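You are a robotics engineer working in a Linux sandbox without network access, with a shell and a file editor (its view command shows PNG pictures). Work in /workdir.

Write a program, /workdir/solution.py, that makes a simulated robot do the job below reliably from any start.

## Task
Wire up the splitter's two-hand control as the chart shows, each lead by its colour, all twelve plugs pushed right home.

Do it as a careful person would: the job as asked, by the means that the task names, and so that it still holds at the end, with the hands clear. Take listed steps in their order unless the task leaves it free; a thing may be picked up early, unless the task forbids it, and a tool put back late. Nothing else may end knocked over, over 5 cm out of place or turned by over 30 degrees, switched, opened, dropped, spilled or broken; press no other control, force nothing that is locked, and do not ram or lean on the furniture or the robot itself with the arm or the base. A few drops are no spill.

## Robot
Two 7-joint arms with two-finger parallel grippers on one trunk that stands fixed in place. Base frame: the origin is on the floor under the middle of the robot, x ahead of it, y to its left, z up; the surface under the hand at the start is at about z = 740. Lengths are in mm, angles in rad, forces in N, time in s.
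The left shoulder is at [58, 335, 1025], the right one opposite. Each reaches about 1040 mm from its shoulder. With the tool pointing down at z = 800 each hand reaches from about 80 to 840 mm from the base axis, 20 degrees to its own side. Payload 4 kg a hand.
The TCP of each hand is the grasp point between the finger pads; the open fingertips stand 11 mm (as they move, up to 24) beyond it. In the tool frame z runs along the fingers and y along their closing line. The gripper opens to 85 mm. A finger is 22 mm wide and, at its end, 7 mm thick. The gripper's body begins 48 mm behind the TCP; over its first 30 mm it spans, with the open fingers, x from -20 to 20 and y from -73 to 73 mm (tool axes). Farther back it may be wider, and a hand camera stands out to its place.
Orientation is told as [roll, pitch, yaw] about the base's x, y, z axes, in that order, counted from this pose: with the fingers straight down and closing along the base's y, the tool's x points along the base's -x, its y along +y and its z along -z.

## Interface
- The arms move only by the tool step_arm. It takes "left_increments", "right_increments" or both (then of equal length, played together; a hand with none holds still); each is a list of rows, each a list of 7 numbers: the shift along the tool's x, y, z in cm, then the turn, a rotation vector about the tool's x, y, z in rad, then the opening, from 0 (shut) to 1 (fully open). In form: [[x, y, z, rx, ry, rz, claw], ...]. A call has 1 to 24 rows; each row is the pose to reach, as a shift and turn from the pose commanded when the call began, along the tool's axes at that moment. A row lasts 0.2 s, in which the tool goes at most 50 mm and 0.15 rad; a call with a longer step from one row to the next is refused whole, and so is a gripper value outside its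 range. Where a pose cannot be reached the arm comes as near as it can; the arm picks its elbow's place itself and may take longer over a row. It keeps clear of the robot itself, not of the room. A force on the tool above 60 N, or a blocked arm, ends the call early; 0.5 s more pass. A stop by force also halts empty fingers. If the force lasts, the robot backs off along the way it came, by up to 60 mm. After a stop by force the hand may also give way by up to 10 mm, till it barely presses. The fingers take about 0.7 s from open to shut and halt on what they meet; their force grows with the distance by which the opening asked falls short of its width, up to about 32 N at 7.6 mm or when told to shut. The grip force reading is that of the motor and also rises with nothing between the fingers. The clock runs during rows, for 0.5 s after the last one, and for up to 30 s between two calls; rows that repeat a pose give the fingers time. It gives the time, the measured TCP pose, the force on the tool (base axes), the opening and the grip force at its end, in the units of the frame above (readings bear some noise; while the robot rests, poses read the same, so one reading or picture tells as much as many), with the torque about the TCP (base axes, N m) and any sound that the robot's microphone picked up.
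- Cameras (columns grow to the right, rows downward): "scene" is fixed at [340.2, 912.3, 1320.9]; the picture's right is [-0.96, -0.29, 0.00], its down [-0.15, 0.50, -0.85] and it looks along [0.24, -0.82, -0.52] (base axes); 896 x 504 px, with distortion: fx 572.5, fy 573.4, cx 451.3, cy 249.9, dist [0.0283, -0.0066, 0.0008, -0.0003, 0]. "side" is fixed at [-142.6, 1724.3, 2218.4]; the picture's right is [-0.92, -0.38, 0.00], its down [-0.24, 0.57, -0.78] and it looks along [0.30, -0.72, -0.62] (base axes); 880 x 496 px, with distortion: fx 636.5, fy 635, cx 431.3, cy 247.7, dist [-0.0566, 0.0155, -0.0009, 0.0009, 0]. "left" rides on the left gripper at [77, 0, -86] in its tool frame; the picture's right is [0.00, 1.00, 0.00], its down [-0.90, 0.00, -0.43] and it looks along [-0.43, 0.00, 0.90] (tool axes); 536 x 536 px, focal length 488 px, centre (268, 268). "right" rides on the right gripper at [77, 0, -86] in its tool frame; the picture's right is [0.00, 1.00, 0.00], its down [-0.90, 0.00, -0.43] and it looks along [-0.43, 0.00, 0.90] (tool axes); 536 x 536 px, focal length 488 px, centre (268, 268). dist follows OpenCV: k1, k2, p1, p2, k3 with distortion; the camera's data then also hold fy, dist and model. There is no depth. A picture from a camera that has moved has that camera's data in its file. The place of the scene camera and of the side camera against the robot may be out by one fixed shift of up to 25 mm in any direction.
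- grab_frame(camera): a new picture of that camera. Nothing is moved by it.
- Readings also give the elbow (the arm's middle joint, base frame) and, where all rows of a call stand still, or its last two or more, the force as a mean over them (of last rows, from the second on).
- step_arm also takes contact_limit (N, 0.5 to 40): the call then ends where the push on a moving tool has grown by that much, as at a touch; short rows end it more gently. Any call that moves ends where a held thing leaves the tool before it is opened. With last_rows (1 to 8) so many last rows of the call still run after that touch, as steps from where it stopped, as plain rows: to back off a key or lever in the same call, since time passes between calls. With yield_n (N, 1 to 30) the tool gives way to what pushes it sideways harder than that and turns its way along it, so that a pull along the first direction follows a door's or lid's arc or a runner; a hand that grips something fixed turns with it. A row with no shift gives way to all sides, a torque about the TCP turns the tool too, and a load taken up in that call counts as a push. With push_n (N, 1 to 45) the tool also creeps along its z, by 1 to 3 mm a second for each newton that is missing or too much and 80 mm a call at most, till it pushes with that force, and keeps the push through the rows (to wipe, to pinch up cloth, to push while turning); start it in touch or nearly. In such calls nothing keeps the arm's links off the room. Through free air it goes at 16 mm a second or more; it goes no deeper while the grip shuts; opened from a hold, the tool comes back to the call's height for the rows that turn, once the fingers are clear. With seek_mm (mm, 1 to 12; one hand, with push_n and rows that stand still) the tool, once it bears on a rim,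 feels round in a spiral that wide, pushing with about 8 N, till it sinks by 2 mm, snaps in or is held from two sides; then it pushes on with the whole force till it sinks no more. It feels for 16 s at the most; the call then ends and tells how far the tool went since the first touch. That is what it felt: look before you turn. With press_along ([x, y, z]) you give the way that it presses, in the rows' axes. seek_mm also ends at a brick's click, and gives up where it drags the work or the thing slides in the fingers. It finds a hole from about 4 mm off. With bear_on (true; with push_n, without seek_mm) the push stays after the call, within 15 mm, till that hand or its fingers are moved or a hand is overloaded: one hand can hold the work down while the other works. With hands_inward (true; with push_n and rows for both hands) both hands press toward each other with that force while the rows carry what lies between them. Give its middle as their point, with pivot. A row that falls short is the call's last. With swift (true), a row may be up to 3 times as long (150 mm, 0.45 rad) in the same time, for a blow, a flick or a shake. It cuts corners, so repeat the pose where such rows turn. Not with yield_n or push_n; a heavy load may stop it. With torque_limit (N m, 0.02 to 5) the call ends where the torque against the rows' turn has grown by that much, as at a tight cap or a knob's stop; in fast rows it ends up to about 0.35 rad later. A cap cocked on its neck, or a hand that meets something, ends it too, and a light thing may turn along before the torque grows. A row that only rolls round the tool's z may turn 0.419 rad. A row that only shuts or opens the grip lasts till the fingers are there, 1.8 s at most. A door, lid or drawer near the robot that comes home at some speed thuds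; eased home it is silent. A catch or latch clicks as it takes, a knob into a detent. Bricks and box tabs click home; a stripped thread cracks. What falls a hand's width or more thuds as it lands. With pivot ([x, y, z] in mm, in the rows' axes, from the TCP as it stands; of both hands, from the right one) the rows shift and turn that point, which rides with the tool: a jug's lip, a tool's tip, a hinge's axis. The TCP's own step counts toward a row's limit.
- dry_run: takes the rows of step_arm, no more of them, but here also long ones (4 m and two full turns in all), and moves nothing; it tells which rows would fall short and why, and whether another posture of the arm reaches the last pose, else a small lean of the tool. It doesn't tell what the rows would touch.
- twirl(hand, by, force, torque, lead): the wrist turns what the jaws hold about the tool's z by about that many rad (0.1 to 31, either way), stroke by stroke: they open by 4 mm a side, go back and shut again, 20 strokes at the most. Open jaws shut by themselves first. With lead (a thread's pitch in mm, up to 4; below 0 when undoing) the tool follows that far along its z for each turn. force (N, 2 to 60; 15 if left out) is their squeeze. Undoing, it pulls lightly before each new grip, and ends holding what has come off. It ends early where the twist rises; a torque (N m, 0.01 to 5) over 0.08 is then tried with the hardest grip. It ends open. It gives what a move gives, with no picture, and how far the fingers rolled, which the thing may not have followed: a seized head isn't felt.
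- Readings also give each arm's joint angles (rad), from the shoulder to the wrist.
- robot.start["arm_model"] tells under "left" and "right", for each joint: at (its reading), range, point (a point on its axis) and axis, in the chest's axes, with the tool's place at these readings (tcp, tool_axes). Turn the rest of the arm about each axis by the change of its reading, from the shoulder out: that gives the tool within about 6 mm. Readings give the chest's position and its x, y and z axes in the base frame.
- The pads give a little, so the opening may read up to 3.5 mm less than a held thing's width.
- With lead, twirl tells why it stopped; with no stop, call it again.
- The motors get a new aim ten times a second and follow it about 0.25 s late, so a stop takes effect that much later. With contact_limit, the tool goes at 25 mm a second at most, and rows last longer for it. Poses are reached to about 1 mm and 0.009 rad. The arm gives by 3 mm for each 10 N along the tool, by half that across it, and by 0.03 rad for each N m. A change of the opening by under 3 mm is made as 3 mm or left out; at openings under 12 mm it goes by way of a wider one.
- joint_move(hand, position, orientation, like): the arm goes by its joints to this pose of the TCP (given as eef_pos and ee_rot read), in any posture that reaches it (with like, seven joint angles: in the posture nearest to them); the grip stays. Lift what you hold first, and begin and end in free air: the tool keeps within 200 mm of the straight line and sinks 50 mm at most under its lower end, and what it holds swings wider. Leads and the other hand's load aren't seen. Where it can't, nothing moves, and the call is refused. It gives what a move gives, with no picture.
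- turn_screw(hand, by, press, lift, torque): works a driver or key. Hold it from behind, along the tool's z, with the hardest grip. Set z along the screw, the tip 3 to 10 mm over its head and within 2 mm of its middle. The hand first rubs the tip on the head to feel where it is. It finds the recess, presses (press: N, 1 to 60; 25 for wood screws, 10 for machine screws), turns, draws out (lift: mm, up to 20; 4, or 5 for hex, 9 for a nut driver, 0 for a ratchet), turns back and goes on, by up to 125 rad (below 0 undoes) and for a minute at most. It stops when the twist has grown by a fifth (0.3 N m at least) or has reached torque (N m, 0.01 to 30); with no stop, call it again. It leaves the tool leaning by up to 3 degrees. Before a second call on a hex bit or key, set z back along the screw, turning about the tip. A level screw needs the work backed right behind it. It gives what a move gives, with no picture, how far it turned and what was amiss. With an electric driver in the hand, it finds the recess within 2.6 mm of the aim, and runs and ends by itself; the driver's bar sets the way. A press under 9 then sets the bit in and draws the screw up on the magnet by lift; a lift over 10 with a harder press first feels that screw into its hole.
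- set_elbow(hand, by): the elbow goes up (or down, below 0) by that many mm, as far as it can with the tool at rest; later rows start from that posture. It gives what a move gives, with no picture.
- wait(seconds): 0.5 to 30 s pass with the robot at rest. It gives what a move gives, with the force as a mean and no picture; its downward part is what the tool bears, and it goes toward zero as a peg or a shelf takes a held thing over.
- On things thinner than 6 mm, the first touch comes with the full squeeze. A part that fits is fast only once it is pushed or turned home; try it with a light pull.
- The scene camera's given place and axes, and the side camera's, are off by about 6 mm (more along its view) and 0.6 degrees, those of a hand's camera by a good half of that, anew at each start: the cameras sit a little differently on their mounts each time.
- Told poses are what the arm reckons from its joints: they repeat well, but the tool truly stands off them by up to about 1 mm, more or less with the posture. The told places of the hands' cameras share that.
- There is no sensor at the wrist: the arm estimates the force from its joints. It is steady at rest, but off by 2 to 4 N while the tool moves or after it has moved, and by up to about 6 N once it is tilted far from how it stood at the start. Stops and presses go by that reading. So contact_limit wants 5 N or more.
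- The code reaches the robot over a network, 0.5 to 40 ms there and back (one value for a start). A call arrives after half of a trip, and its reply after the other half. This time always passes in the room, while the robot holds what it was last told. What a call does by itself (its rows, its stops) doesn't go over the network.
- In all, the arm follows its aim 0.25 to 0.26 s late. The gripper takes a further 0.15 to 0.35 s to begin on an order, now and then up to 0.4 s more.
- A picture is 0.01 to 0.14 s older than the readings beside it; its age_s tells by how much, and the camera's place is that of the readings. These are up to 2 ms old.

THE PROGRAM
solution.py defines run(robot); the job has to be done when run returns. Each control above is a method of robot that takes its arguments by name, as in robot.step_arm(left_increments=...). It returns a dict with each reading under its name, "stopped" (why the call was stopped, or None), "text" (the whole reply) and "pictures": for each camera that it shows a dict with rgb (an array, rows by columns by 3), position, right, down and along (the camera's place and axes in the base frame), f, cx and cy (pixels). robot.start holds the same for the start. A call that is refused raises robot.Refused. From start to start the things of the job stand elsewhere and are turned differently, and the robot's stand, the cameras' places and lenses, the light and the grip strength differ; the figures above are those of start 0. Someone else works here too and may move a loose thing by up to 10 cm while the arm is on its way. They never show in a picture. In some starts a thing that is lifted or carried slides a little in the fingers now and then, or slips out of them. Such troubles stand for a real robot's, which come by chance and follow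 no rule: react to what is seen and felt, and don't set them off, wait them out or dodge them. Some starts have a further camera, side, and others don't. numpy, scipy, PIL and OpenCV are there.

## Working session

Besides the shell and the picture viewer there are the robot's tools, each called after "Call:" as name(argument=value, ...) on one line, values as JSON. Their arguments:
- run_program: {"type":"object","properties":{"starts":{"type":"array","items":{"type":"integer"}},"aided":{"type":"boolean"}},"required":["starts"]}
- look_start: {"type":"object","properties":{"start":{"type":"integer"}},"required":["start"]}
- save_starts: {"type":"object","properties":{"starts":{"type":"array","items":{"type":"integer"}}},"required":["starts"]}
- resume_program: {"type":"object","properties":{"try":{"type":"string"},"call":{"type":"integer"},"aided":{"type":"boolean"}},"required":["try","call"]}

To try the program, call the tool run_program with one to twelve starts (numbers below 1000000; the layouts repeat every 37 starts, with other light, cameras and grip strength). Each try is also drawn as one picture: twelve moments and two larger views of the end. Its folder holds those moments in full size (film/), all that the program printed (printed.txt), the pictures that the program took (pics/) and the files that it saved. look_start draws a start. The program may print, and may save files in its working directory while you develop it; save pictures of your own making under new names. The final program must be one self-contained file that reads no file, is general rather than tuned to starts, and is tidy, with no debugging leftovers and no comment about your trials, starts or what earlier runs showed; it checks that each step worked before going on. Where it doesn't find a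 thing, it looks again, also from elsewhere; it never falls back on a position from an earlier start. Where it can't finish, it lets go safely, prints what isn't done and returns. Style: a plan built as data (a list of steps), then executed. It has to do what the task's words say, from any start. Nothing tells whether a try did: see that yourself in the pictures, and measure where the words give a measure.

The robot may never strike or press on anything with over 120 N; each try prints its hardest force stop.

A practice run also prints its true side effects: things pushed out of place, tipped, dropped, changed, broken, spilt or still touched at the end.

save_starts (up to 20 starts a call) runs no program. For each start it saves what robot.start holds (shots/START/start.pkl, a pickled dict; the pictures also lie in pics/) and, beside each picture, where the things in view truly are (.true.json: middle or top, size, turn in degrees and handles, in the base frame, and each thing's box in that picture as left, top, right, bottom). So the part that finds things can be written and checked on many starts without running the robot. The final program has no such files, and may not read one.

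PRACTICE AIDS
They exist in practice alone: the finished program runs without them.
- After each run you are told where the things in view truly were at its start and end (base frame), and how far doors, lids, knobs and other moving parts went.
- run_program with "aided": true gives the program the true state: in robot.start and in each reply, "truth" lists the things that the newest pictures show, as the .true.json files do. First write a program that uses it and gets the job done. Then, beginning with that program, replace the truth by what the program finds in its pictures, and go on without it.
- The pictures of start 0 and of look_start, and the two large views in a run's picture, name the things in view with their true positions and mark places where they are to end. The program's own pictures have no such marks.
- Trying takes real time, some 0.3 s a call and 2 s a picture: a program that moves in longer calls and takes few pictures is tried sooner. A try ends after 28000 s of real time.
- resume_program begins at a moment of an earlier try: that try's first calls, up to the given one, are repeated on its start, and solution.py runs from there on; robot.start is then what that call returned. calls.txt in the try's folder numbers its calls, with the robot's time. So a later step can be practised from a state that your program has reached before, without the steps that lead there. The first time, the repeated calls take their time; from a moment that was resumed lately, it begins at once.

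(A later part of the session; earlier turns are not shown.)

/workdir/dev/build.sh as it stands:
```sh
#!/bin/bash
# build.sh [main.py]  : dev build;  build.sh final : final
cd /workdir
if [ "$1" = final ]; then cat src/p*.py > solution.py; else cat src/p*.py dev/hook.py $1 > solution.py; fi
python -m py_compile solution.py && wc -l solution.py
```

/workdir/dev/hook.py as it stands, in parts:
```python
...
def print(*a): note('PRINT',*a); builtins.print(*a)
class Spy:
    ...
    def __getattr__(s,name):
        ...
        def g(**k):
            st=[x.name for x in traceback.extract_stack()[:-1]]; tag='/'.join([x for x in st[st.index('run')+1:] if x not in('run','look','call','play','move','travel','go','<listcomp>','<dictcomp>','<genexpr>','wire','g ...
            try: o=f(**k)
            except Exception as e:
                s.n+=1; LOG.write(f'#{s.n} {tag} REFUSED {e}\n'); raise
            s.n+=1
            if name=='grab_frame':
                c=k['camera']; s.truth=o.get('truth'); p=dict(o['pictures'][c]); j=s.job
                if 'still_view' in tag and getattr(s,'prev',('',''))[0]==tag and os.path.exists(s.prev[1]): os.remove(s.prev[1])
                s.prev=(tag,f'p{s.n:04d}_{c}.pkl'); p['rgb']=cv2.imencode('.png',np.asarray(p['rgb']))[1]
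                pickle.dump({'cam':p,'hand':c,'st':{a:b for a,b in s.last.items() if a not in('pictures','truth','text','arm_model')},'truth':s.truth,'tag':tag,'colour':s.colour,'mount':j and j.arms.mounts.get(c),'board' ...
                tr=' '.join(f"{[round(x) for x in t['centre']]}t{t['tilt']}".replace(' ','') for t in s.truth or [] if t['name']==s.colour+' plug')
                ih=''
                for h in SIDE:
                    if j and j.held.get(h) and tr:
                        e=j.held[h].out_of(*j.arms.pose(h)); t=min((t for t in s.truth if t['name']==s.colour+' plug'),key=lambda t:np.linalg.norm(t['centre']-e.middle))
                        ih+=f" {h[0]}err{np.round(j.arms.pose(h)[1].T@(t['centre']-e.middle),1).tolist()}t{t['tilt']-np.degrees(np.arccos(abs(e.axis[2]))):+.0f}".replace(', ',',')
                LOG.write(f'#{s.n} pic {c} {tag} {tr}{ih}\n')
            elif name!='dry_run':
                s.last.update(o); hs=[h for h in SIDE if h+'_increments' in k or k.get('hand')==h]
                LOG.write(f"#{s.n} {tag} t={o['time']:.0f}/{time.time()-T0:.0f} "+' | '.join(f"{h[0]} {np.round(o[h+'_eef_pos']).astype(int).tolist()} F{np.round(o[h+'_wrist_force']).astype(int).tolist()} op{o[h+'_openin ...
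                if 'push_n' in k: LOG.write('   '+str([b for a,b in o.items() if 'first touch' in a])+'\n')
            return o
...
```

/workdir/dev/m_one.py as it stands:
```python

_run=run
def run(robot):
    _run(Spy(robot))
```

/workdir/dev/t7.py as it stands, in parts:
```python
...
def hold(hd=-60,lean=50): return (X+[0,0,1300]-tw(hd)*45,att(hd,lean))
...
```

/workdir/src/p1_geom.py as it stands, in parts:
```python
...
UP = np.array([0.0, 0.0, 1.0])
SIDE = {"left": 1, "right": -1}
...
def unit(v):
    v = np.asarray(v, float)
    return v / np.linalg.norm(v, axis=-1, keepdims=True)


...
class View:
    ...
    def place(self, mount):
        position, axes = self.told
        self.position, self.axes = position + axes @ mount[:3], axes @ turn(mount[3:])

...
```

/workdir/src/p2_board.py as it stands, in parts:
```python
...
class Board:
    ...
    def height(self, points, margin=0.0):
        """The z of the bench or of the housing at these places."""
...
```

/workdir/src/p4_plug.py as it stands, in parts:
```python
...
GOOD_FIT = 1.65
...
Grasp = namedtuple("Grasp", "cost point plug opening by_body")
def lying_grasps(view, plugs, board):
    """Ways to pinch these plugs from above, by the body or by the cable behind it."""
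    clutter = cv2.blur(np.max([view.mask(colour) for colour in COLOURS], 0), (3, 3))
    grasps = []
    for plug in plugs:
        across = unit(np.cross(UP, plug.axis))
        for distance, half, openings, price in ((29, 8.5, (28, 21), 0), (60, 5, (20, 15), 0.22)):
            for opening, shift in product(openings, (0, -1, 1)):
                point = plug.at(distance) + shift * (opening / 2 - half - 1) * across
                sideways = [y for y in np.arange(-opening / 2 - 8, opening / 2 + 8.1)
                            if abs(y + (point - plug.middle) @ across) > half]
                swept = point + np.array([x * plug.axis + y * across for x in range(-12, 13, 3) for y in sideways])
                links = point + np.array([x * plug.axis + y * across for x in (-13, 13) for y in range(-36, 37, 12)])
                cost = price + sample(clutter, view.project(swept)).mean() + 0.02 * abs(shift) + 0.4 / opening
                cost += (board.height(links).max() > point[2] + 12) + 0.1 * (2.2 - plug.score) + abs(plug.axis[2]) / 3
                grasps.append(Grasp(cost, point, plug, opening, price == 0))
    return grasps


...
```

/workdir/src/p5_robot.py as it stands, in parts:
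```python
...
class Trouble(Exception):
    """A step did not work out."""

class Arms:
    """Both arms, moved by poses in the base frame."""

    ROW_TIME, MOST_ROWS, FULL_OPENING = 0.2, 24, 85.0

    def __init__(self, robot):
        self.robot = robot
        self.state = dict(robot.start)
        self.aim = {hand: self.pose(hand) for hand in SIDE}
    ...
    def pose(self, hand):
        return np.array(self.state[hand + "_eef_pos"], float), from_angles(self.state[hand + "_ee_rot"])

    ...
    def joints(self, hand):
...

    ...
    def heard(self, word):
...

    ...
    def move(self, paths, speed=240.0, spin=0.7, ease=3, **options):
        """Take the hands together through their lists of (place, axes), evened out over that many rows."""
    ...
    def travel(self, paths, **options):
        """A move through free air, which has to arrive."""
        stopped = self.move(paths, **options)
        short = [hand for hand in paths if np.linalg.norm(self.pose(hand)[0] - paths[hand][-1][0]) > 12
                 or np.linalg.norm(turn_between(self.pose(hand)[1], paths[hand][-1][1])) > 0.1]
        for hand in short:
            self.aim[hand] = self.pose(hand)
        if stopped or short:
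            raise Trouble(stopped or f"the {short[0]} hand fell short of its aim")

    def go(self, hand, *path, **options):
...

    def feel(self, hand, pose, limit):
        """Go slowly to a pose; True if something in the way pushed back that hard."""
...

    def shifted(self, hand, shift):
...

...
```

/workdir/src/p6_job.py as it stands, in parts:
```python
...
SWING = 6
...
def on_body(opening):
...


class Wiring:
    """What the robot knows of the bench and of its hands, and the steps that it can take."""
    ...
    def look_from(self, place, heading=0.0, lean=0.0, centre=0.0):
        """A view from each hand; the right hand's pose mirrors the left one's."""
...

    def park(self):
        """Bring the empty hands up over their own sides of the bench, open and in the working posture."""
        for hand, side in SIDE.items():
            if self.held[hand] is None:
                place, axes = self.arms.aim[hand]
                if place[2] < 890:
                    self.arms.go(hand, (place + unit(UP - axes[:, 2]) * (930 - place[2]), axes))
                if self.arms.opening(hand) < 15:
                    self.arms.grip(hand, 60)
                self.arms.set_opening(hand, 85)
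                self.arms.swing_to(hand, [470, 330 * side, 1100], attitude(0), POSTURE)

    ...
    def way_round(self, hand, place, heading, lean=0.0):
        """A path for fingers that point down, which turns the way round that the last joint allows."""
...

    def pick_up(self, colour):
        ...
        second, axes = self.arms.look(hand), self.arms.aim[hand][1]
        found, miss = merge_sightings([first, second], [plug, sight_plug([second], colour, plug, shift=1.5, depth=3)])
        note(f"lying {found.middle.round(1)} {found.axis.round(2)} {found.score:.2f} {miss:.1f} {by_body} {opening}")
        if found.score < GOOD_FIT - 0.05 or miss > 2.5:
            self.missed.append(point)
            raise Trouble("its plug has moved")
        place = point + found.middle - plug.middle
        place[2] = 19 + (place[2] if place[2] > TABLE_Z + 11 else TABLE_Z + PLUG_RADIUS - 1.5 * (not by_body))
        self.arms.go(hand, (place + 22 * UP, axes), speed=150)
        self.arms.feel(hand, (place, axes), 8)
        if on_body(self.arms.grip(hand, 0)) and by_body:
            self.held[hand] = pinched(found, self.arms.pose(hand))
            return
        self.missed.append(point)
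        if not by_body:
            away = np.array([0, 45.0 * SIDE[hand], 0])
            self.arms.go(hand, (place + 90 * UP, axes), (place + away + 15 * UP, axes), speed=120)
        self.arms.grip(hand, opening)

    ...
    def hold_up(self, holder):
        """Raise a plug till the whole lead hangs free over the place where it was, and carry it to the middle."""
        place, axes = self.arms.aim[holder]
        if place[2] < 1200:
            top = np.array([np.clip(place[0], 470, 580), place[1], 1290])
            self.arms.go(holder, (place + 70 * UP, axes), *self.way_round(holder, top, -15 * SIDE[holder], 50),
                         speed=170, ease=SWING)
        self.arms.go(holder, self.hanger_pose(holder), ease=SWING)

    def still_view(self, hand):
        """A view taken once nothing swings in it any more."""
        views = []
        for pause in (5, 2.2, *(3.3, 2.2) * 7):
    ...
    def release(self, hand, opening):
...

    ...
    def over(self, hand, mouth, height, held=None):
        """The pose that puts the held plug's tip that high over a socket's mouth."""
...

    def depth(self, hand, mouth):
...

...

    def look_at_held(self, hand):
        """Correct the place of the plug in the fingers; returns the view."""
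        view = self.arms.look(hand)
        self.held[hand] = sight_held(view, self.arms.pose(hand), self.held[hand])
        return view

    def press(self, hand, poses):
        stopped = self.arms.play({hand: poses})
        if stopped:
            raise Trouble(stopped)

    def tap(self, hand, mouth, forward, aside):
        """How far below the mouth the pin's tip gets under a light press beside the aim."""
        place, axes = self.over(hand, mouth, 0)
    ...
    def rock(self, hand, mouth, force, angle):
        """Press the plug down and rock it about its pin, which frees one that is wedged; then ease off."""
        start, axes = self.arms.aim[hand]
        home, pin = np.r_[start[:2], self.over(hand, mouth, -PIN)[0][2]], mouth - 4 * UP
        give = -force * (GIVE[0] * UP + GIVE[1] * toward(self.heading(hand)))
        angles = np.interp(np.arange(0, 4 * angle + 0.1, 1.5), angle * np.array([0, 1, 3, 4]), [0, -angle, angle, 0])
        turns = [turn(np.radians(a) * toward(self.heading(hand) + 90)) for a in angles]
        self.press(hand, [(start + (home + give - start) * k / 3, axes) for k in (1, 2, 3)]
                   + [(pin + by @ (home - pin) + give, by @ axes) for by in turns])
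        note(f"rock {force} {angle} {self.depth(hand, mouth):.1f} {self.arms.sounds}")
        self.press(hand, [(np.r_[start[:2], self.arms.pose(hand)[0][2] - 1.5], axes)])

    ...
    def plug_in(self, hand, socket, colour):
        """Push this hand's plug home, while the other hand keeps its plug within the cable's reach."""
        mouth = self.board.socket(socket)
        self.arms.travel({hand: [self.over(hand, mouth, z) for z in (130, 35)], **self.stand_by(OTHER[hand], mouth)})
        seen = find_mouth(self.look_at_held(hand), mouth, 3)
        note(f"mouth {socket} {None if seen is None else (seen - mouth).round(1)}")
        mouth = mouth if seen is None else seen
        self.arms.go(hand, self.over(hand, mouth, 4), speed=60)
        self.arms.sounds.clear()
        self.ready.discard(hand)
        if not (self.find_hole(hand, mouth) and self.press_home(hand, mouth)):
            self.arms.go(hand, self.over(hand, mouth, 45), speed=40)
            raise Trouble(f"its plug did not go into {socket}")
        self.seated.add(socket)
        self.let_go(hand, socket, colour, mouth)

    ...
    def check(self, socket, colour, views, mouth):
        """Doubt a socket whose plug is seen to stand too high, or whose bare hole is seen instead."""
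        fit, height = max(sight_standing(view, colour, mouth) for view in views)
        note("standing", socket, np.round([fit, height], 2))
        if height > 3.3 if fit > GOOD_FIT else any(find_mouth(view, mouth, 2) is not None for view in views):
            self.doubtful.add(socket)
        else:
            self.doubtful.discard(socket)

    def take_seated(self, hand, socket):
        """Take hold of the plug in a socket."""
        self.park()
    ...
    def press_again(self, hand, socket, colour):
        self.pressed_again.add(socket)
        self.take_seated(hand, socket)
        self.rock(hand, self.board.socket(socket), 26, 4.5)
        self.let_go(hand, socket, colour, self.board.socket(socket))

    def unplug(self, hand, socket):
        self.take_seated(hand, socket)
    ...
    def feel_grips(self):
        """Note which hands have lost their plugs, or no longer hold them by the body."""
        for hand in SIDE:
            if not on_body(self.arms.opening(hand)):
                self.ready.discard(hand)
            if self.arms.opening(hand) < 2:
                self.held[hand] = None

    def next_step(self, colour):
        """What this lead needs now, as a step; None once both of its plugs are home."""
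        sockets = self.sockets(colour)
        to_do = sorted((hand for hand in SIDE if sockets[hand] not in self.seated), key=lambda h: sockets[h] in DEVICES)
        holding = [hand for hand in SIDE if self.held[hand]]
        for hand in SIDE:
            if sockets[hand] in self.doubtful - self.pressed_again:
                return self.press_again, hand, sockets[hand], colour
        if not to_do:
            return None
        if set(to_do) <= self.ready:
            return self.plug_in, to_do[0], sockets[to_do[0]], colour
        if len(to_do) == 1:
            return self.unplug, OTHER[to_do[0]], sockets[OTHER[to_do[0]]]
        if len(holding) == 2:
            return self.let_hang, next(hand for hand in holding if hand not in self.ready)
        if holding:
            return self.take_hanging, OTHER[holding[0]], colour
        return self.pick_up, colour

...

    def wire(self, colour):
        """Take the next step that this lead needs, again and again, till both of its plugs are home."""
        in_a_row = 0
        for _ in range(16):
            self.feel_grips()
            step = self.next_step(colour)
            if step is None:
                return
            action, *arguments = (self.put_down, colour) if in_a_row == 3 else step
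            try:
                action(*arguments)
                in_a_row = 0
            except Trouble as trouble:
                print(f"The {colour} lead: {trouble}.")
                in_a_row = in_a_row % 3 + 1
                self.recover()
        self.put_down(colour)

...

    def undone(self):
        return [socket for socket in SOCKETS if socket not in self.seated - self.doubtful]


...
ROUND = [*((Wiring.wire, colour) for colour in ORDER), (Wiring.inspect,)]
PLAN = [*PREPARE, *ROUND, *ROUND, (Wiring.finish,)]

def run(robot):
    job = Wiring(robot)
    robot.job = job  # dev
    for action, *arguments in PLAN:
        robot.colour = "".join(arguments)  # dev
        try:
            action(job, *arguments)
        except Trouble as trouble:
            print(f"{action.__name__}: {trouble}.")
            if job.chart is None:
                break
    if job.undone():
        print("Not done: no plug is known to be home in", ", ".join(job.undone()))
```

```bash
cd /workdir; python - <<'E'
def rep(a,b):
    global s
    assert s.count(a)==1,(s.count(a),a)
    s=s.replace(a,b)
p='src/p5_robot.py'; s=open(p).read()
rep('''        for hand in short:
            self.aim[hand] = self.pose(hand)
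        if stopped or short:
''','''        for hand in short:
            if np.linalg.norm(self.state[hand + "_wrist_force"]) < 12:
                self.aim[hand] = self.pose(hand)
        if stopped or short:
''')
rep('''        if stopped or short:
            raise Trouble(stopped or f"the {short[0]} hand fell short of its aim")
''','''        if stopped:
            raise Stopped(stopped)
        if short:
            raise Trouble(f"the {short[0]} hand fell short of its aim")
''')
rep('''class Arms:''','''class Stopped(Trouble):
    """A move was ended early by a force, a blocked arm or a lost hold."""


class Arms:''')
open(p,'w').write(s)

p='src/p4_plug.py'; s=open(p).read()
rep('''                cost += (board.height(links).max() > point[2] + 12) + 0.1 * (2.2 - plug.score) + abs(plug.axis[2]) / 3
                grasps.append(Grasp(cost, point, plug, opening, price == 0))
''','''                cost += 0.1 * (2.2 - plug.score) + abs(plug.axis[2]) / 3
                hemmed_in = board.height(links).max() > point[2] + 12
                grasps.append(Grasp(cost + hemmed_in, point, plug, opening, price == 0))
''')
open(p,'w').write(s)

p='src/p6_job.py'; s=open(p).read()
rep('''                    self.arms.go(hand, (place + unit(UP - axes[:, 2]) * (930 - place[2]), axes))
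''','''                    self.arms.move({hand: [(place + unit(UP - axes[:, 2]) * (930 - place[2]), axes)]})
''')
rep('''        self.arms.go(hand, (place + 22 * UP, axes), speed=150)
        self.arms.feel(hand, (place, axes), 8)
        if on_body(''','''        if self.arms.feel(hand, (place, axes), 8) and self.arms.pose(hand)[0][2] > place[2] + 9:
            self.missed.append(point)
            raise Trouble("something is in the way of the fingers")
        if on_body(''')
rep('''            self.arms.go(holder, (place + 70 * UP, axes), *self.way_round(holder, top, -15 * SIDE[holder], 50),
                         speed=170, ease=SWING)
''','''            try:
                self.arms.go(holder, (place + 70 * UP, axes), *self.way_round(holder, top, -15 * SIDE[holder], 50),
                             speed=170, ease=SWING)
            except Stopped:
                self.release(holder, 40)
                raise
''')
rep('''    def look_at_held(self, hand):''','''    def part_hands(self):
        """If one hand is high above the other, bring it down and both toward their own sides."""
        heights = {hand: self.arms.aim[hand][0][2] for hand in SIDE}
        if all(self.held.values()) and max(heights.values()) > 1200:
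            self.arms.travel({hand: [self.arms.shifted(hand, [0, 90 * side, min(0, 1180 - heights[hand])])]
                              for hand, side in SIDE.items()})

    def look_at_held(self, hand):''')
rep('''        mouth = self.board.socket(socket)
        self.arms.travel({hand: [self.over(hand, mouth, z) for z in (130, 35)]''','''        mouth = self.board.socket(socket)
        self.part_hands()
        self.arms.travel({hand: [self.over(hand, mouth, z) for z in (130, 35)]''')
rep('''        """Press the plug down and rock it about its pin, which frees one that is wedged; then ease off."""
''','''        """Press the plug down (or pull it) and rock it about its pin, which frees one that is wedged; then ease off."""
''')
rep('''        self.take_seated(hand, socket)
        self.seated.discard(socket)
        self.arms.go(hand, self.arms.shifted(hand, 60 * UP), speed=30)
        self.ready.add(hand)
''','''        """Work a plug out of its socket, so that its lead can be held up again."""
        self.take_seated(hand, socket)
        mouth = self.board.socket(socket)
        self.arms.sounds.clear()
        for force in (18, 26, 34, 42):
            self.rock(hand, mouth, -force, 3)
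            loose = self.arms.heard("pop") or self.depth(hand, mouth) < 5
            if loose and not self.arms.feel(hand, self.over(hand, mouth, 45), 20):
                self.seated.discard(socket)
                self.ready.add(hand)
                return
        self.release(hand, 28)
        self.doubtful.add(socket)
        raise Trouble(f"its plug does not come out of {socket}")
''')
rep('''        for hand in SIDE:
            if self.held[hand] and self.arms.joints(hand)[1] < 0.2:''','''        for hand in SIDE:
            if self.held[hand] and self.arms.joints(hand)[1] < 0.2:''')
a=s.index('    def wire(self, colour):'); b=s.index('    def undone(self):')
s=s[:a]+'''    def attempt(self, action, *arguments):
        """Take one step; a trouble is told, and False is returned."""
        try:
            action(*arguments)
            return True
        except Trouble as trouble:
            print(f"{action.__name__}: {trouble}.")
            return False

    def wire(self, colour):
        """Take the next step that this lead needs, again and again, till both of its plugs are home."""
        in_a_row = 0
        for _ in range(16):
            self.feel_grips()
            step = self.next_step(colour)
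            if step is None:
                return
            if self.attempt(*((self.put_down, colour) if in_a_row == 3 else step)):
                in_a_row = 0
            else:
                in_a_row = in_a_row % 3 + 1
                self.attempt(self.recover)
        self.attempt(self.put_down, colour)
        self.clear_hands()

    def inspect(self):
        """Look over all the sockets, for a plug that has been pulled loose or that is in after all."""
        self.park()
        front, centre = self.board.origin[:2]
        views = [view for back, y, heading in ((60, 140, -10), (75, 95, 0), (0, 130, -30))
                 for view in self.look_from([front - back, y, 965], heading, 35, centre)]
        for colour, sockets in self.chart.items():
            for socket in sockets:
                if self.check(socket, colour, views, self.board.socket(socket)) and socket not in self.seated:
                    self.seated.add(socket)
                    self.doubtful.add(socket)
        self.park()

    def clear_hands(self):
        """Let go of whatever is still held and take the hands away."""
        for hand in SIDE:
            if self.held[hand]:
                self.release(hand, 40)
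        self.park()

'''+s[b:]
rep('''        """Doubt a socket whose plug is seen to stand too high, or whose bare hole is seen instead."""
''','''        """Doubt a socket whose plug is seen to stand too high, or whose bare hole is seen; True if the plug is seen."""
''')
rep('''            self.doubtful.discard(socket)

    def take_seated''','''            self.doubtful.discard(socket)
        return fit > GOOD_FIT

    def take_seated''')
rep("            if sockets[hand] in self.doubtful - self.pressed_again:\n","            if sockets[hand] in self.seated & self.doubtful - self.pressed_again:\n")
rep("(Wiring.finish,)","(Wiring.clear_hands,)")
rep('''    for action, *arguments in PLAN:
        robot.colour = "".join(arguments)  # dev
        try:
            action(job, *arguments)
        except Trouble as trouble:
            print(f"{action.__name__}: {trouble}.")
            if job.chart is None:
                break
''','''    for action, *arguments in PLAN:
        robot.colour = "".join(arguments)  # dev
        if not job.attempt(action, job, *arguments) and job.chart is None:
            break
''')
open(p,'w').write(s)
E
sed -i "s/'wire','g','wrap'/'wire','g','wrap','attempt'/" dev/hook.py; dev/build.sh dev/m_one.py
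```

```text
1251 solution.py
```

Call:
run_program(starts=[19,20,21,23,24,25,27,28,29,30,31,32], aided=true)

```text
start 19: the program ran to its end; ended at 1072 s after 618 calls; force stops 0; side effects: none; picture: runs/024_start19/film.png
truly, at the start (base frame, mm): green lead middle [712.0, 402.0, 743.0]; green plug middle [585.0, 412.0, 747.0], turned -86.0 degrees; green plug middle [587.0, 378.0, 747.0], turned -86.0 degrees; yellow lead middle [578.0, -367.0, 743.0]; yellow plug middle [451.0, -356.0, 747.0], turned -88.0 degrees; yellow plug middle [452.0, -390.0, 747.0], turned -88.0 degrees; white lead middle [566.0, 327.0, 743.0]; white plug middle [448.0, 285.0, 747.0], turned -66.0 degrees; white plug middle [462.0, 254.0, 747.0], turned -66.0 degrees; red lead middle [491.0, -181.0, 744.0]; red plug middle [433.0, -108.0, 747.0], turned -55.0 degrees; red plug middle [453.0, -136.0, 747.0], turned -55.0 degrees; orange lead middle [602.0, 433.0, 743.0]; orange plug middle [482.0, 445.0, 747.0], turned -102.0 degrees; orange plug middle [474.0, 412.0, 747.0], turned -102.0 degrees; blue lead middle [674.0, -295.0, 743.0]
truly, at the end (base frame, mm): green lead middle [617.0, 170.0, 815.0]; green plug middle [699.0, 155.0, 812.0], turned -70.0 degrees; green plug middle [582.0, 89.0, 796.0], turned -79.0 degrees; yellow lead middle [687.0, 212.0, 805.0]; yellow plug middle [582.0, 245.0, 796.0], turned -156.0 degrees; yellow plug middle [699.0, 113.0, 812.0], turned -12.0 degrees; white lead middle [621.0, 23.0, 806.0]; white plug middle [582.0, -67.0, 796.0], turned 20.0 degrees; white plug middle [699.0, 71.0, 812.0], turned -97.0 degrees; red lead middle [711.0, 107.0, 847.0]; red plug middle [582.0, 167.0, 796.0], turned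 -7.0 degrees; red plug middle [699.0, 29.0, 812.0], turned -84.0 degrees; orange lead middle [694.0, -100.0, 814.0]; orange plug middle [699.0, -13.0, 812.0], turned -126.0 degrees; orange plug middle [582.0, -145.0, 796.0], turned -30.0 degrees; blue lead middle [600.0, -36.0, 822.0]
plug_in: its plug did not go into A.

start 20: the program ran to its end; ended at 1271 s after 741 calls; force stops 12, the hardest at 76 N; side effects: none; picture: runs/024_start20/film.png
truly, at the start (base frame, mm): green lead middle [719.0, 301.0, 744.0]; green plug middle [593.0, 318.0, 747.0], turned -94.0 degrees; green plug middle [592.0, 286.0, 747.0], turned -88.0 degrees; yellow lead middle [712.0, -440.0, 743.0]; yellow plug middle [598.0, -496.0, 747.0], turned -56.0 degrees; yellow plug middle [617.0, -524.0, 747.0], turned -56.0 degrees; white lead middle [583.0, 259.0, 743.0]; white plug middle [457.0, 237.0, 747.0], turned -52.0 degrees; white plug middle [478.0, 211.0, 747.0], turned -52.0 degrees; red lead middle [678.0, -343.0, 743.0]; red plug middle [575.0, -296.0, 747.0], turned -74.0 degrees; red plug middle [584.0, -329.0, 747.0], turned -74.0 degrees; orange lead middle [680.0, 361.0, 746.0]; orange plug middle [568.0, 421.0, 747.0], turned -114.0 degrees; orange plug middle [557.0, 392.0, 747.0], turned -111.0 degrees; blue lead middle [591.0, -313.0, 746.0]
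truly, at the end (base frame, mm): green lead middle [605.0, 42.0, 811.0]; green plug middle [699.0, 55.0, 812.0], turned 0.0 degrees; green plug middle [582.0, -12.0, 796.0], turned -91.0 degrees; yellow lead middle [687.0, 112.0, 805.0]; yellow plug middle [582.0, 145.0, 796.0], turned -156.0 degrees; yellow plug middle [699.0, 13.0, 812.0], turned -13.0 degrees; white lead middle [638.0, -107.0, 808.0]; white plug middle [582.0, -167.0, 796.0], turned -36.0 degrees; white plug middle [699.0, -29.0, 812.0], turned -95.0 degrees; red lead middle [636.0, -33.0, 836.0]; red plug middle [582.0, 67.0, 796.0], turned -173.0 degrees; red plug middle [699.0, -71.0, 812.0], turned -106.0 degrees; orange lead middle [633.0, -175.0, 836.0]; orange plug middle [700.0, -113.0, 816.0], turned 90.0 degrees; orange plug middle [582.0, -245.0, 796.0], turned -175.0 degrees; blue lead middle [661.0, -164.0, 801.0]
plug_in: stopped in row 5 (right hand): the force on the tool passed its limit at 76 N (the readings are from after the stop); the commanded pose is now the measured one.
pick_up: stopped in row 3 (right hand): the force on the tool passed its limit at 71 N (the readings are from after the stop); the commanded pose is now the measured one.
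pick_up: stopped in row 4 (right hand): the force on the tool passed its limit at 68 N (the readings are from after the stop); the commanded pose is now the measured one.
pick_up: stopped in row 4 (right hand): the force on the tool passed its limit at 67 N (the readings are from after the stop); the commanded pose is now the measured one.
press_again: its plug is no longer in STOP.
unplug: stopped in row 4 (right hand): the held thing left the tool; the commanded pose is now the measured one.
Not done: no plug is known to be home in E

start 21: the program ran to its end; ended at 1050 s after 615 calls; force stops 0; side effects: none; picture: runs/024_start21/film.png
truly, at the start (base frame, mm): green lead middle [657.0, 356.0, 743.0]; green plug middle [530.0, 374.0, 747.0], turned -91.0 degrees; green plug middle [530.0, 340.0, 747.0], turned -91.0 degrees; yellow lead middle [629.0, -521.0, 743.0]; yellow plug middle [510.0, -474.0, 747.0], turned -104.0 degrees; yellow plug middle [502.0, -507.0, 747.0], turned -104.0 degrees; white lead middle [462.0, 111.0, 781.0]; white plug middle [399.0, 214.0, 747.0], turned -123.0 degrees; white plug middle [381.0, 185.0, 747.0], turned -123.0 degrees; red lead middle [440.0, -89.0, 761.0]; red plug middle [408.0, -180.0, 747.0], turned -55.0 degrees; red plug middle [391.0, -206.0, 747.0], turned -65.0 degrees; orange lead middle [519.0, 289.0, 743.0]; orange plug middle [407.0, 351.0, 747.0], turned -112.0 degrees; orange plug middle [395.0, 319.0, 747.0], turned -112.0 degrees; blue lead middle [519.0, -389.0, 743.0]
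truly, at the end (base frame, mm): green lead middle [607.0, 111.0, 802.0]; green plug middle [532.0, 39.0, 796.0], turned -160.0 degrees; green plug middle [649.0, 105.0, 812.0], turned -23.0 degrees; yellow lead middle [639.0, 162.0, 807.0]; yellow plug middle [532.0, 195.0, 796.0], turned -157.0 degrees; yellow plug middle [649.0, 63.0, 812.0], turned -11.0 degrees; white lead middle [562.0, -26.0, 813.0]; white plug middle [649.0, 21.0, 812.0], turned 24.0 degrees; white plug middle [532.0, -117.0, 796.0], turned 160.0 degrees; red lead middle [645.0, 59.0, 817.0]; red plug middle [649.0, -21.0, 812.0], turned -155.0 degrees; red plug middle [532.0, 117.0, 796.0], turned 21.0 degrees; orange lead middle [636.0, -163.0, 805.0]; orange plug middle [649.0, -63.0, 812.0], turned -169.0 degrees; orange plug middle [532.0, -195.0, 796.0], turned -22.0 degrees; blue lead middle [549.0, -85.0, 822.0]

start 23: the program ran to its end; ended at 1206 s after 717 calls; force stops 0; side effects: none; picture: runs/024_start23/film.png
truly, at the start (base frame, mm): green lead middle [633.0, 367.0, 743.0]; green plug middle [507.0, 387.0, 747.0], turned -91.0 degrees; green plug middle [506.0, 353.0, 747.0], turned -91.0 degrees; yellow lead middle [532.0, -391.0, 747.0]; yellow plug middle [409.0, -431.0, 747.0], turned -65.0 degrees; yellow plug middle [428.0, -463.0, 747.0], turned -62.0 degrees; white lead middle [513.0, 259.0, 744.0]; white plug middle [401.0, 240.0, 747.0], turned -94.0 degrees; white plug middle [398.0, 206.0, 747.0], turned -94.0 degrees; red lead middle [561.0, -305.0, 744.0]; red plug middle [439.0, -253.0, 747.0], turned -106.0 degrees; red plug middle [442.0, -288.0, 747.0], turned -110.0 degrees; orange lead middle [555.0, 541.0, 743.0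]; orange plug middle [438.0, 489.0, 747.0], turned -58.0 degrees; orange plug middle [456.0, 460.0, 747.0], turned -58.0 degrees; blue lead middle [557.0, -407.0, 749.0]
truly, at the end (base frame, mm): green lead middle [615.0, 112.0, 804.0]; green plug middle [532.0, 39.0, 796.0], turned -168.0 degrees; green plug middle [649.0, 105.0, 812.0], turned -20.0 degrees; yellow lead middle [570.0, 138.0, 812.0]; yellow plug middle [532.0, 195.0, 796.0], turned -27.0 degrees; yellow plug middle [649.0, 63.0, 812.0], turned 87.0 degrees; white lead middle [575.0, -63.0, 805.0]; white plug middle [649.0, 20.0, 812.0], turned 108.0 degrees; white plug middle [532.0, -117.0, 796.0], turned 97.0 degrees; red lead middle [632.0, 93.0, 800.0]; red plug middle [532.0, 117.0, 796.0], turned -70.0 degrees; red plug middle [649.0, -21.0, 812.0], turned -19.0 degrees; orange lead middle [637.0, -162.0, 805.0]; orange plug middle [649.0, -63.0, 812.0], turned -162.0 degrees; orange plug middle [532.0, -195.0, 796.0], turned -20.0 degrees; blue lead middle [558.0, -89.0, 813.0]
press_again: its plug is no longer in STOP.
plug_in: the left hand fell short of its aim.

start 24: the program ran to its end; ended at 954 s after 558 calls; force stops 0; side effects: none; picture: runs/024_start24/film.png
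truly, at the start (base frame, mm): green lead middle [648.0, 337.0, 743.0]; green plug middle [529.0, 381.0, 747.0], turned -102.0 degrees; green plug middle [522.0, 348.0, 747.0], turned -102.0 degrees; yellow lead middle [661.0, -398.0, 743.0]; yellow plug middle [536.0, -394.0, 747.0], turned -89.0 degrees; yellow plug middle [535.0, -428.0, 747.0], turned -82.0 degrees; white lead middle [680.0, 231.0, 744.0]; white plug middle [570.0, 281.0, 747.0], turned -122.0 degrees; white plug middle [552.0, 252.0, 747.0], turned -122.0 degrees; red lead middle [668.0, -307.0, 743.0]; red plug middle [550.0, -260.0, 747.0], turned -106.0 degrees; red plug middle [541.0, -291.0, 747.0], turned -102.0 degrees; orange lead middle [490.0, 375.0, 743.0]; orange plug middle [425.0, 328.0, 747.0], turned -106.0 degrees; orange plug middle [416.0, 295.0, 747.0], turned -106.0 degrees; blue lead middle [491.0, -226.0, 765.0]
truly, at the end (base frame, mm): green lead middle [610.0, 116.0, 810.0]; green plug middle [532.0, 39.0, 796.0], turned -168.0 degrees; green plug middle [649.0, 105.0, 812.0], turned -24.0 degrees; yellow lead middle [564.0, 129.0, 830.0]; yellow plug middle [649.0, 63.0, 812.0], turned -101.0 degrees; yellow plug middle [532.0, 195.0, 796.0], turned -179.0 degrees; white lead middle [582.0, -66.0, 808.0]; white plug middle [649.0, 21.0, 812.0], turned 143.0 degrees; white plug middle [532.0, -117.0, 796.0], turned 92.0 degrees; red lead middle [643.0, 90.0, 819.0]; red plug middle [532.0, 117.0, 796.0], turned -159.0 degrees; red plug middle [649.0, -21.0, 812.0], turned -13.0 degrees; orange lead middle [574.0, -71.0, 842.0]; orange plug middle [649.0, -63.0, 812.0], turned -101.0 degrees; orange plug middle [532.0, -195.0, 796.0], turned -180.0 degrees;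 blue lead middle [634.0, -26.0, 836.0]

start 25: the program ran to its end; ended at 993 s after 587 calls; force stops 0; side effects: none; picture: runs/024_start25/film.png
truly, at the start (base frame, mm): green lead middle [629.0, 380.0, 743.0]; green plug middle [503.0, 366.0, 747.0], turned -76.0 degrees; green plug middle [511.0, 333.0, 747.0], turned -76.0 degrees; yellow lead middle [555.0, -505.0, 743.0]; yellow plug middle [451.0, -430.0, 747.0], turned -118.0 degrees; yellow plug middle [435.0, -460.0, 747.0], turned -118.0 degrees; white lead middle [494.0, 254.0, 744.0]; white plug middle [376.0, 232.0, 747.0], turned -87.0 degrees; white plug middle [378.0, 198.0, 747.0], turned -87.0 degrees; red lead middle [554.0, -323.0, 743.0]; red plug middle [447.0, -254.0, 747.0], turned -115.0 degrees; red plug middle [433.0, -285.0, 747.0], turned -115.0 degrees; orange lead middle [694.0, 481.0, 743.0]; orange plug middle [569.0, 459.0, 747.0], turned -72.0 degrees; orange plug middle [579.0, 427.0, 747.0], turned -72.0 degrees; blue lead middle [686.0, -402.0, 744.0]
truly, at the end (base frame, mm): green lead middle [554.0, 87.0, 811.0]; green plug middle [649.0, 105.0, 812.0], turned 0.0 degrees; green plug middle [532.0, 39.0, 796.0], turned -89.0 degrees; yellow lead middle [637.0, 162.0, 805.0]; yellow plug middle [532.0, 195.0, 796.0], turned -159.0 degrees; yellow plug middle [649.0, 63.0, 812.0], turned -15.0 degrees; white lead middle [631.0, -84.0, 815.0]; white plug middle [532.0, -117.0, 796.0], turned 130.0 degrees; white plug middle [649.0, 21.0, 812.0], turned -48.0 degrees; red lead middle [642.0, 91.0, 818.0]; red plug middle [532.0, 117.0, 796.0], turned -159.0 degrees; red plug middle [649.0, -21.0, 812.0], turned -10.0 degrees;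 orange lead middle [563.0, -131.0, 831.0]; orange plug middle [532.0, -195.0, 796.0], turned -1.0 degrees; orange plug middle [649.0, -63.0, 812.0], turned -88.0 degrees; blue lead middle [609.0, -115.0, 813.0]
plug_in: the left hand fell short of its aim.
take_hanging: stopped in row 8 (right hand): the held thing left the tool; the commanded pose is now the measured one.

start 27: the program ran to its end; ended at 984 s after 572 calls; force stops 0; side effects: none; picture: runs/024_start27/film.png
truly, at the start (base frame, mm): green lead middle [576.0, 448.0, 743.0]; green plug middle [449.0, 464.0, 747.0], turned -90.0 degrees; green plug middle [449.0, 430.0, 747.0], turned -90.0 degrees; yellow lead middle [669.0, -401.0, 743.0]; yellow plug middle [561.0, -333.0, 747.0], turned -114.0 degrees; yellow plug middle [547.0, -364.0, 747.0], turned -114.0 degrees; white lead middle [514.0, 361.0, 743.0]; white plug middle [392.0, 390.0, 747.0], turned -103.0 degrees; white plug middle [385.0, 357.0, 747.0], turned -103.0 degrees; red lead middle [506.0, -225.0, 743.0]; red plug middle [387.0, -179.0, 747.0], turned -101.0 degrees; red plug middle [380.0, -213.0, 747.0], turned -107.0 degrees; orange lead middle [622.0, 576.0, 743.0]; orange plug middle [499.0, 606.0, 747.0], turned -96.0 degrees; orange plug middle [495.0, 572.0, 747.0], turned -96.0 degrees; blue lead middle [599.0, -208.0, 745.0]
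truly, at the end (base frame, mm): green lead middle [608.0, 217.0, 810.0]; green plug middle [532.0, 139.0, 796.0], turned -164.0 degrees; green plug middle [649.0, 205.0, 812.0], turned -23.0 degrees; yellow lead middle [639.0, 263.0, 808.0]; yellow plug middle [532.0, 295.0, 796.0], turned -156.0 degrees; yellow plug middle [649.0, 163.0, 812.0], turned -10.0 degrees; white lead middle [582.0, 58.0, 808.0]; white plug middle [532.0, -17.0, 796.0], turned -23.0 degrees; white plug middle [649.0, 120.0, 812.0], turned -45.0 degrees; red lead middle [643.0, 190.0, 820.0]; red plug middle [532.0, 217.0, 796.0], turned -156.0 degrees; red plug middle [649.0, 79.0, 812.0], turned -16.0 degrees; orange lead middle [568.0, -29.0, 831.0]; orange plug middle [532.0, -95.0, 796.0], turned 0.0 degrees; orange plug middle [649.0, 37.0, 812.0], turned -74.0 degrees; blue lead middle [605.0, -6.0, 802.0]

start 28: the program ran to its end; ended at 972 s after 567 calls; force stops 0; side effects: none; picture: runs/024_start28/film.png
truly, at the start (base frame, mm): green lead middle [529.0, 409.0, 743.0]; green plug middle [402.0, 422.0, 747.0], turned -88.0 degrees; green plug middle [403.0, 388.0, 747.0], turned -88.0 degrees; yellow lead middle [655.0, -370.0, 743.0]; yellow plug middle [531.0, -339.0, 747.0], turned -96.0 degrees; yellow plug middle [527.0, -372.0, 747.0], turned -97.0 degrees; white lead middle [481.0, 322.0, 744.0]; white plug middle [394.0, 245.0, 747.0], turned -59.0 degrees; white plug middle [412.0, 216.0, 747.0], turned -59.0 degrees; red lead middle [604.0, -252.0, 743.0]; red plug middle [482.0, -214.0, 747.0], turned -103.0 degrees; red plug middle [477.0, -246.0, 747.0], turned -102.0 degrees; orange lead middle [682.0, 471.0, 743.0];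 orange plug middle [561.0, 513.0, 747.0], turned -102.0 degrees; orange plug middle [555.0, 480.0, 747.0], turned -102.0 degrees; blue lead middle [581.0, -281.0, 746.0]
truly, at the end (base frame, mm): green lead middle [609.0, 165.0, 811.0]; green plug middle [532.0, 89.0, 796.0], turned -178.0 degrees; green plug middle [649.0, 155.0, 812.0], turned -21.0 degrees; yellow lead middle [566.0, 181.0, 830.0]; yellow plug middle [649.0, 113.0, 812.0], turned -105.0 degrees; yellow plug middle [532.0, 245.0, 796.0], turned -178.0 degrees; white lead middle [565.0, -3.0, 826.0]; white plug middle [649.0, 70.0, 812.0], turned 135.0 degrees; white plug middle [532.0, -67.0, 796.0], turned 92.0 degrees; red lead middle [643.0, 141.0, 819.0]; red plug middle [532.0, 167.0, 796.0], turned -157.0 degrees; red plug middle [649.0, 29.0, 812.0], turned -14.0 degrees; orange lead middle [637.0, -112.0, 805.0]; orange plug middle [649.0, -13.0, 812.0], turned -168.0 degrees; orange plug middle [532.0, -145.0, 796.0], turned -22.0 degrees; blue lead middle [606.0, -58.0, 802.0]

start 29: the program ran to its end; ended at 971 s after 569 calls; force stops 0; side effects: none; picture: runs/024_start29/film.png
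truly, at the start (base frame, mm): green lead middle [588.0, 294.0, 743.0]; green plug middle [463.0, 315.0, 747.0], turned -93.0 degrees; green plug middle [461.0, 282.0, 747.0], turned -86.0 degrees; yellow lead middle [574.0, -561.0, 743.0]; yellow plug middle [486.0, -468.0, 747.0], turned -129.0 degrees; yellow plug middle [465.0, -495.0, 747.0], turned -129.0 degrees; white lead middle [506.0, 243.0, 743.0]; white plug middle [378.0, 254.0, 747.0], turned -86.0 degrees; white plug middle [382.0, 220.0, 747.0], turned -85.0 degrees; red lead middle [666.0, -342.0, 743.0]; red plug middle [542.0, -312.0, 747.0], turned -96.0 degrees; red plug middle [538.0, -346.0, 747.0], turned -96.0 degrees; orange lead middle [602.0, 447.0, 743.0]; orange plug middle [475.0, 433.0, 747.0], turned -76.0 degrees; orange plug middle [484.0, 400.0, 747.0], turned -76.0 degrees; blue lead middle [498.0, -358.0, 743.0]
truly, at the end (base frame, mm): green lead middle [550.0, 35.0, 824.0]; green plug middle [649.0, 55.0, 812.0], turned -1.0 degrees; green plug middle [532.0, -11.0, 796.0], turned -82.0 degrees; yellow lead middle [637.0, 112.0, 805.0]; yellow plug middle [532.0, 145.0, 796.0], turned -157.0 degrees; yellow plug middle [649.0, 13.0, 812.0], turned -9.0 degrees; white lead middle [643.0, -140.0, 821.0]; white plug middle [649.0, -30.0, 812.0], turned -168.0 degrees; white plug middle [532.0, -167.0, 796.0], turned -21.0 degrees; red lead middle [565.0, 1.0, 826.0]; red plug middle [649.0, -71.0, 812.0], turned -88.0 degrees; red plug middle [532.0, 67.0, 796.0], turned 177.0 degrees; orange lead middle [637.0, -212.0, 805.0]; orange plug middle [649.0, -113.0, 812.0], turned -160.0 degrees; orange plug middle [532.0, -245.0, 796.0], turned -21.0 degrees; blue lead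 middle [601.0, -174.0, 812.0]

start 30: the program ran to its end; ended at 1010 s after 595 calls; force stops 0; side effects: none; picture: runs/024_start30/film.png
truly, at the start (base frame, mm): green lead middle [661.0, 305.0, 746.0]; green plug middle [541.0, 350.0, 747.0], turned -107.0 degrees; green plug middle [534.0, 309.0, 747.0], turned -96.0 degrees; yellow lead middle [685.0, -524.0, 743.0]; yellow plug middle [568.0, -474.0, 747.0], turned -106.0 degrees; yellow plug middle [559.0, -506.0, 747.0], turned -106.0 degrees; white lead middle [705.0, 286.0, 743.0]; white plug middle [578.0, 288.0, 747.0], turned -83.0 degrees; white plug middle [582.0, 254.0, 747.0], turned -83.0 degrees; red lead middle [514.0, -259.0, 750.0]; red plug middle [440.0, -185.0, 747.0], turned -60.0 degrees; red plug middle [457.0, -214.0, 747.0], turned -60.0 degrees; orange lead middle [591.0, 393.0, 743.0]; orange plug middle [502.0, 483.0, 747.0], turned -124.0 degrees; orange plug middle [480.0, 455.0, 747.0], turned -130.0 degrees; blue lead middle [659.0, -303.0, 743.0]
truly, at the end (base frame, mm): green lead middle [607.0, 97.0, 811.0]; green plug middle [699.0, 105.0, 812.0], turned -10.0 degrees; green plug middle [582.0, 39.0, 796.0], turned -73.0 degrees; yellow lead middle [633.0, 137.0, 809.0]; yellow plug middle [699.0, 63.0, 812.0], turned -102.0 degrees; yellow plug middle [582.0, 195.0, 796.0], turned -165.0 degrees; white lead middle [688.0, -92.0, 807.0]; white plug middle [699.0, 21.0, 812.0], turned 173.0 degrees; white plug middle [582.0, -117.0, 796.0], turned -25.0 degrees; red lead middle [708.0, 61.0, 820.0]; red plug middle [582.0, 117.0, 796.0], turned -3.0 degrees; red plug middle [699.0, -21.0, 812.0], turned -63.0 degrees; orange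 lead middle [684.0, -166.0, 812.0]; orange plug middle [699.0, -63.0, 812.0], turned 172.0 degrees; orange plug middle [582.0, -195.0, 796.0], turned -24.0 degrees; blue lead middle [658.0, -114.0, 813.0]
take_hanging: stopped in row 3 (left hand): the held thing left the tool; the commanded pose is now the measured one.

start 31: the program ran to its end; ended at 1264 s after 1002 calls; force stops 0; side effects: none; picture: runs/024_start31/film.png
truly, at the start (base frame, mm): green lead middle [546.0, 350.0, 743.0]; green plug middle [420.0, 370.0, 747.0], turned -91.0 degrees; green plug middle [420.0, 336.0, 747.0], turned -91.0 degrees; yellow lead middle [641.0, -455.0, 743.0]; yellow plug middle [514.0, -469.0, 747.0], turned -76.0 degrees; yellow plug middle [522.0, -502.0, 747.0], turned -76.0 degrees; white lead middle [497.0, 257.0, 743.0]; white plug middle [381.0, 249.0, 747.0], turned -98.0 degrees; white plug middle [377.0, 215.0, 747.0], turned -98.0 degrees; red lead middle [559.0, -255.0, 744.0]; red plug middle [431.0, -240.0, 747.0], turned -81.0 degrees; red plug middle [436.0, -273.0, 747.0], turned -81.0 degrees; orange lead middle [616.0, 400.0, 743.0]; orange plug middle [508.0, 468.0, 747.0], turned -115.0 degrees; orange plug middle [494.0, 437.0, 747.0], turned -115.0 degrees; blue lead middle [579.0, -382.0, 743.0]
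truly, at the end (base frame, mm): green lead middle [608.0, 113.0, 805.0]; green plug middle [532.0, 39.0, 796.0], turned -165.0 degrees; green plug middle [649.0, 105.0, 812.0], turned -22.0 degrees; yellow lead middle [567.0, 129.0, 830.0]; yellow plug middle [649.0, 63.0, 812.0], turned -105.0 degrees; yellow plug middle [532.0, 195.0, 796.0], turned -178.0 degrees; white lead middle [626.0, -72.0, 836.0]; white plug middle [532.0, -117.0, 796.0], turned 120.0 degrees; white plug middle [649.0, 21.0, 812.0], turned -78.0 degrees; red lead middle [639.0, 81.0, 834.0]; red plug middle [532.0, 117.0, 796.0], turned -134.0 degrees; red plug middle [649.0, -21.0, 812.0], turned -45.0 degrees; orange lead middle [616.0, 400.0, 743.0]; orange plug middle [508.0, 468.0, 747.0], turned -115.0 degrees; orange plug middle [494.0, 437.0, 747.0], turned -115.0 degrees; blue lead middle [602.0, -121.0, 829.0]
pick_up: it was not found.
pick_up: it was not found.
pick_up: it was not found.
pick_up: it was not found.
pick_up: it was not found.
pick_up: it was not found.
pick_up: it was not found.
pick_up: it was not found.
pick_up: it was not found.
pick_up: it was not found.
pick_up: it was not found.
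pick_up: it was not found.
pick_up: it was not found.
pick_up: it was not found.
pick_up: it was not found.
pick_up: it was not found.
pick_up: it was not found.
pick_up: it was not found.
pick_up: it was not found.
pick_up: it was not found.
pick_up: it was not found.
pick_up: it was not found.
pick_up: it was not found.
pick_up: it was not found.
Not done: no plug is known to be home in RIGHT HAND, E

start 32: the program ran to its end; ended at 1043 s after 607 calls; force stops 0; side effects: none; picture: runs/024_start32/film.png
truly, at the start (base frame, mm): green lead middle [541.0, 180.0, 762.0]; green plug middle [422.0, 201.0, 747.0], turned -92.0 degrees; green plug middle [421.0, 167.0, 747.0], turned -92.0 degrees; yellow lead middle [692.0, -521.0, 743.0]; yellow plug middle [575.0, -469.0, 747.0], turned -107.0 degrees; yellow plug middle [566.0, -501.0, 747.0], turned -107.0 degrees; white lead middle [581.0, 281.0, 743.0]; white plug middle [453.0, 279.0, 747.0], turned -81.0 degrees; white plug middle [458.0, 245.0, 747.0], turned -81.0 degrees; red lead middle [558.0, -325.0, 743.0]; red plug middle [433.0, -296.0, 747.0], turned -95.0 degrees; red plug middle [430.0, -330.0, 747.0], turned -95.0 degrees; orange lead middle [585.0, 377.0, 743.0]; orange plug middle [457.0, 374.0, 747.0], turned -81.0 degrees; orange plug middle [463.0, 341.0, 747.0], turned -81.0 degrees; blue lead middle [560.0, -381.0, 743.0]
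truly, at the end (base frame, mm): green lead middle [670.0, 60.0, 817.0]; green plug middle [582.0, -11.0, 796.0], turned 159.0 degrees; green plug middle [699.0, 55.0, 812.0], turned 76.0 degrees; yellow lead middle [690.0, 115.0, 817.0]; yellow plug middle [582.0, 145.0, 796.0], turned -157.0 degrees; yellow plug middle [699.0, 13.0, 812.0], turned -11.0 degrees; white lead middle [620.0, -82.0, 812.0]; white plug middle [582.0, -167.0, 796.0], turned -2.0 degrees; white plug middle [699.0, -30.0, 812.0], turned -76.0 degrees; red lead middle [695.0, 39.0, 819.0]; red plug middle [582.0, 67.0, 796.0], turned -158.0 degrees; red plug middle [699.0, -71.0, 812.0], turned -18.0 degrees; orange lead middle [691.0, -215.0, 817.0]; orange plug middle [699.0, -113.0, 812.0], turned -161.0 degrees; orange plug middle [582.0, -245.0, 796.0], turned -24.0 degrees; blue lead middle [671.0, -156.0, 803.0]
plug_in: its plug did not go into D.
```

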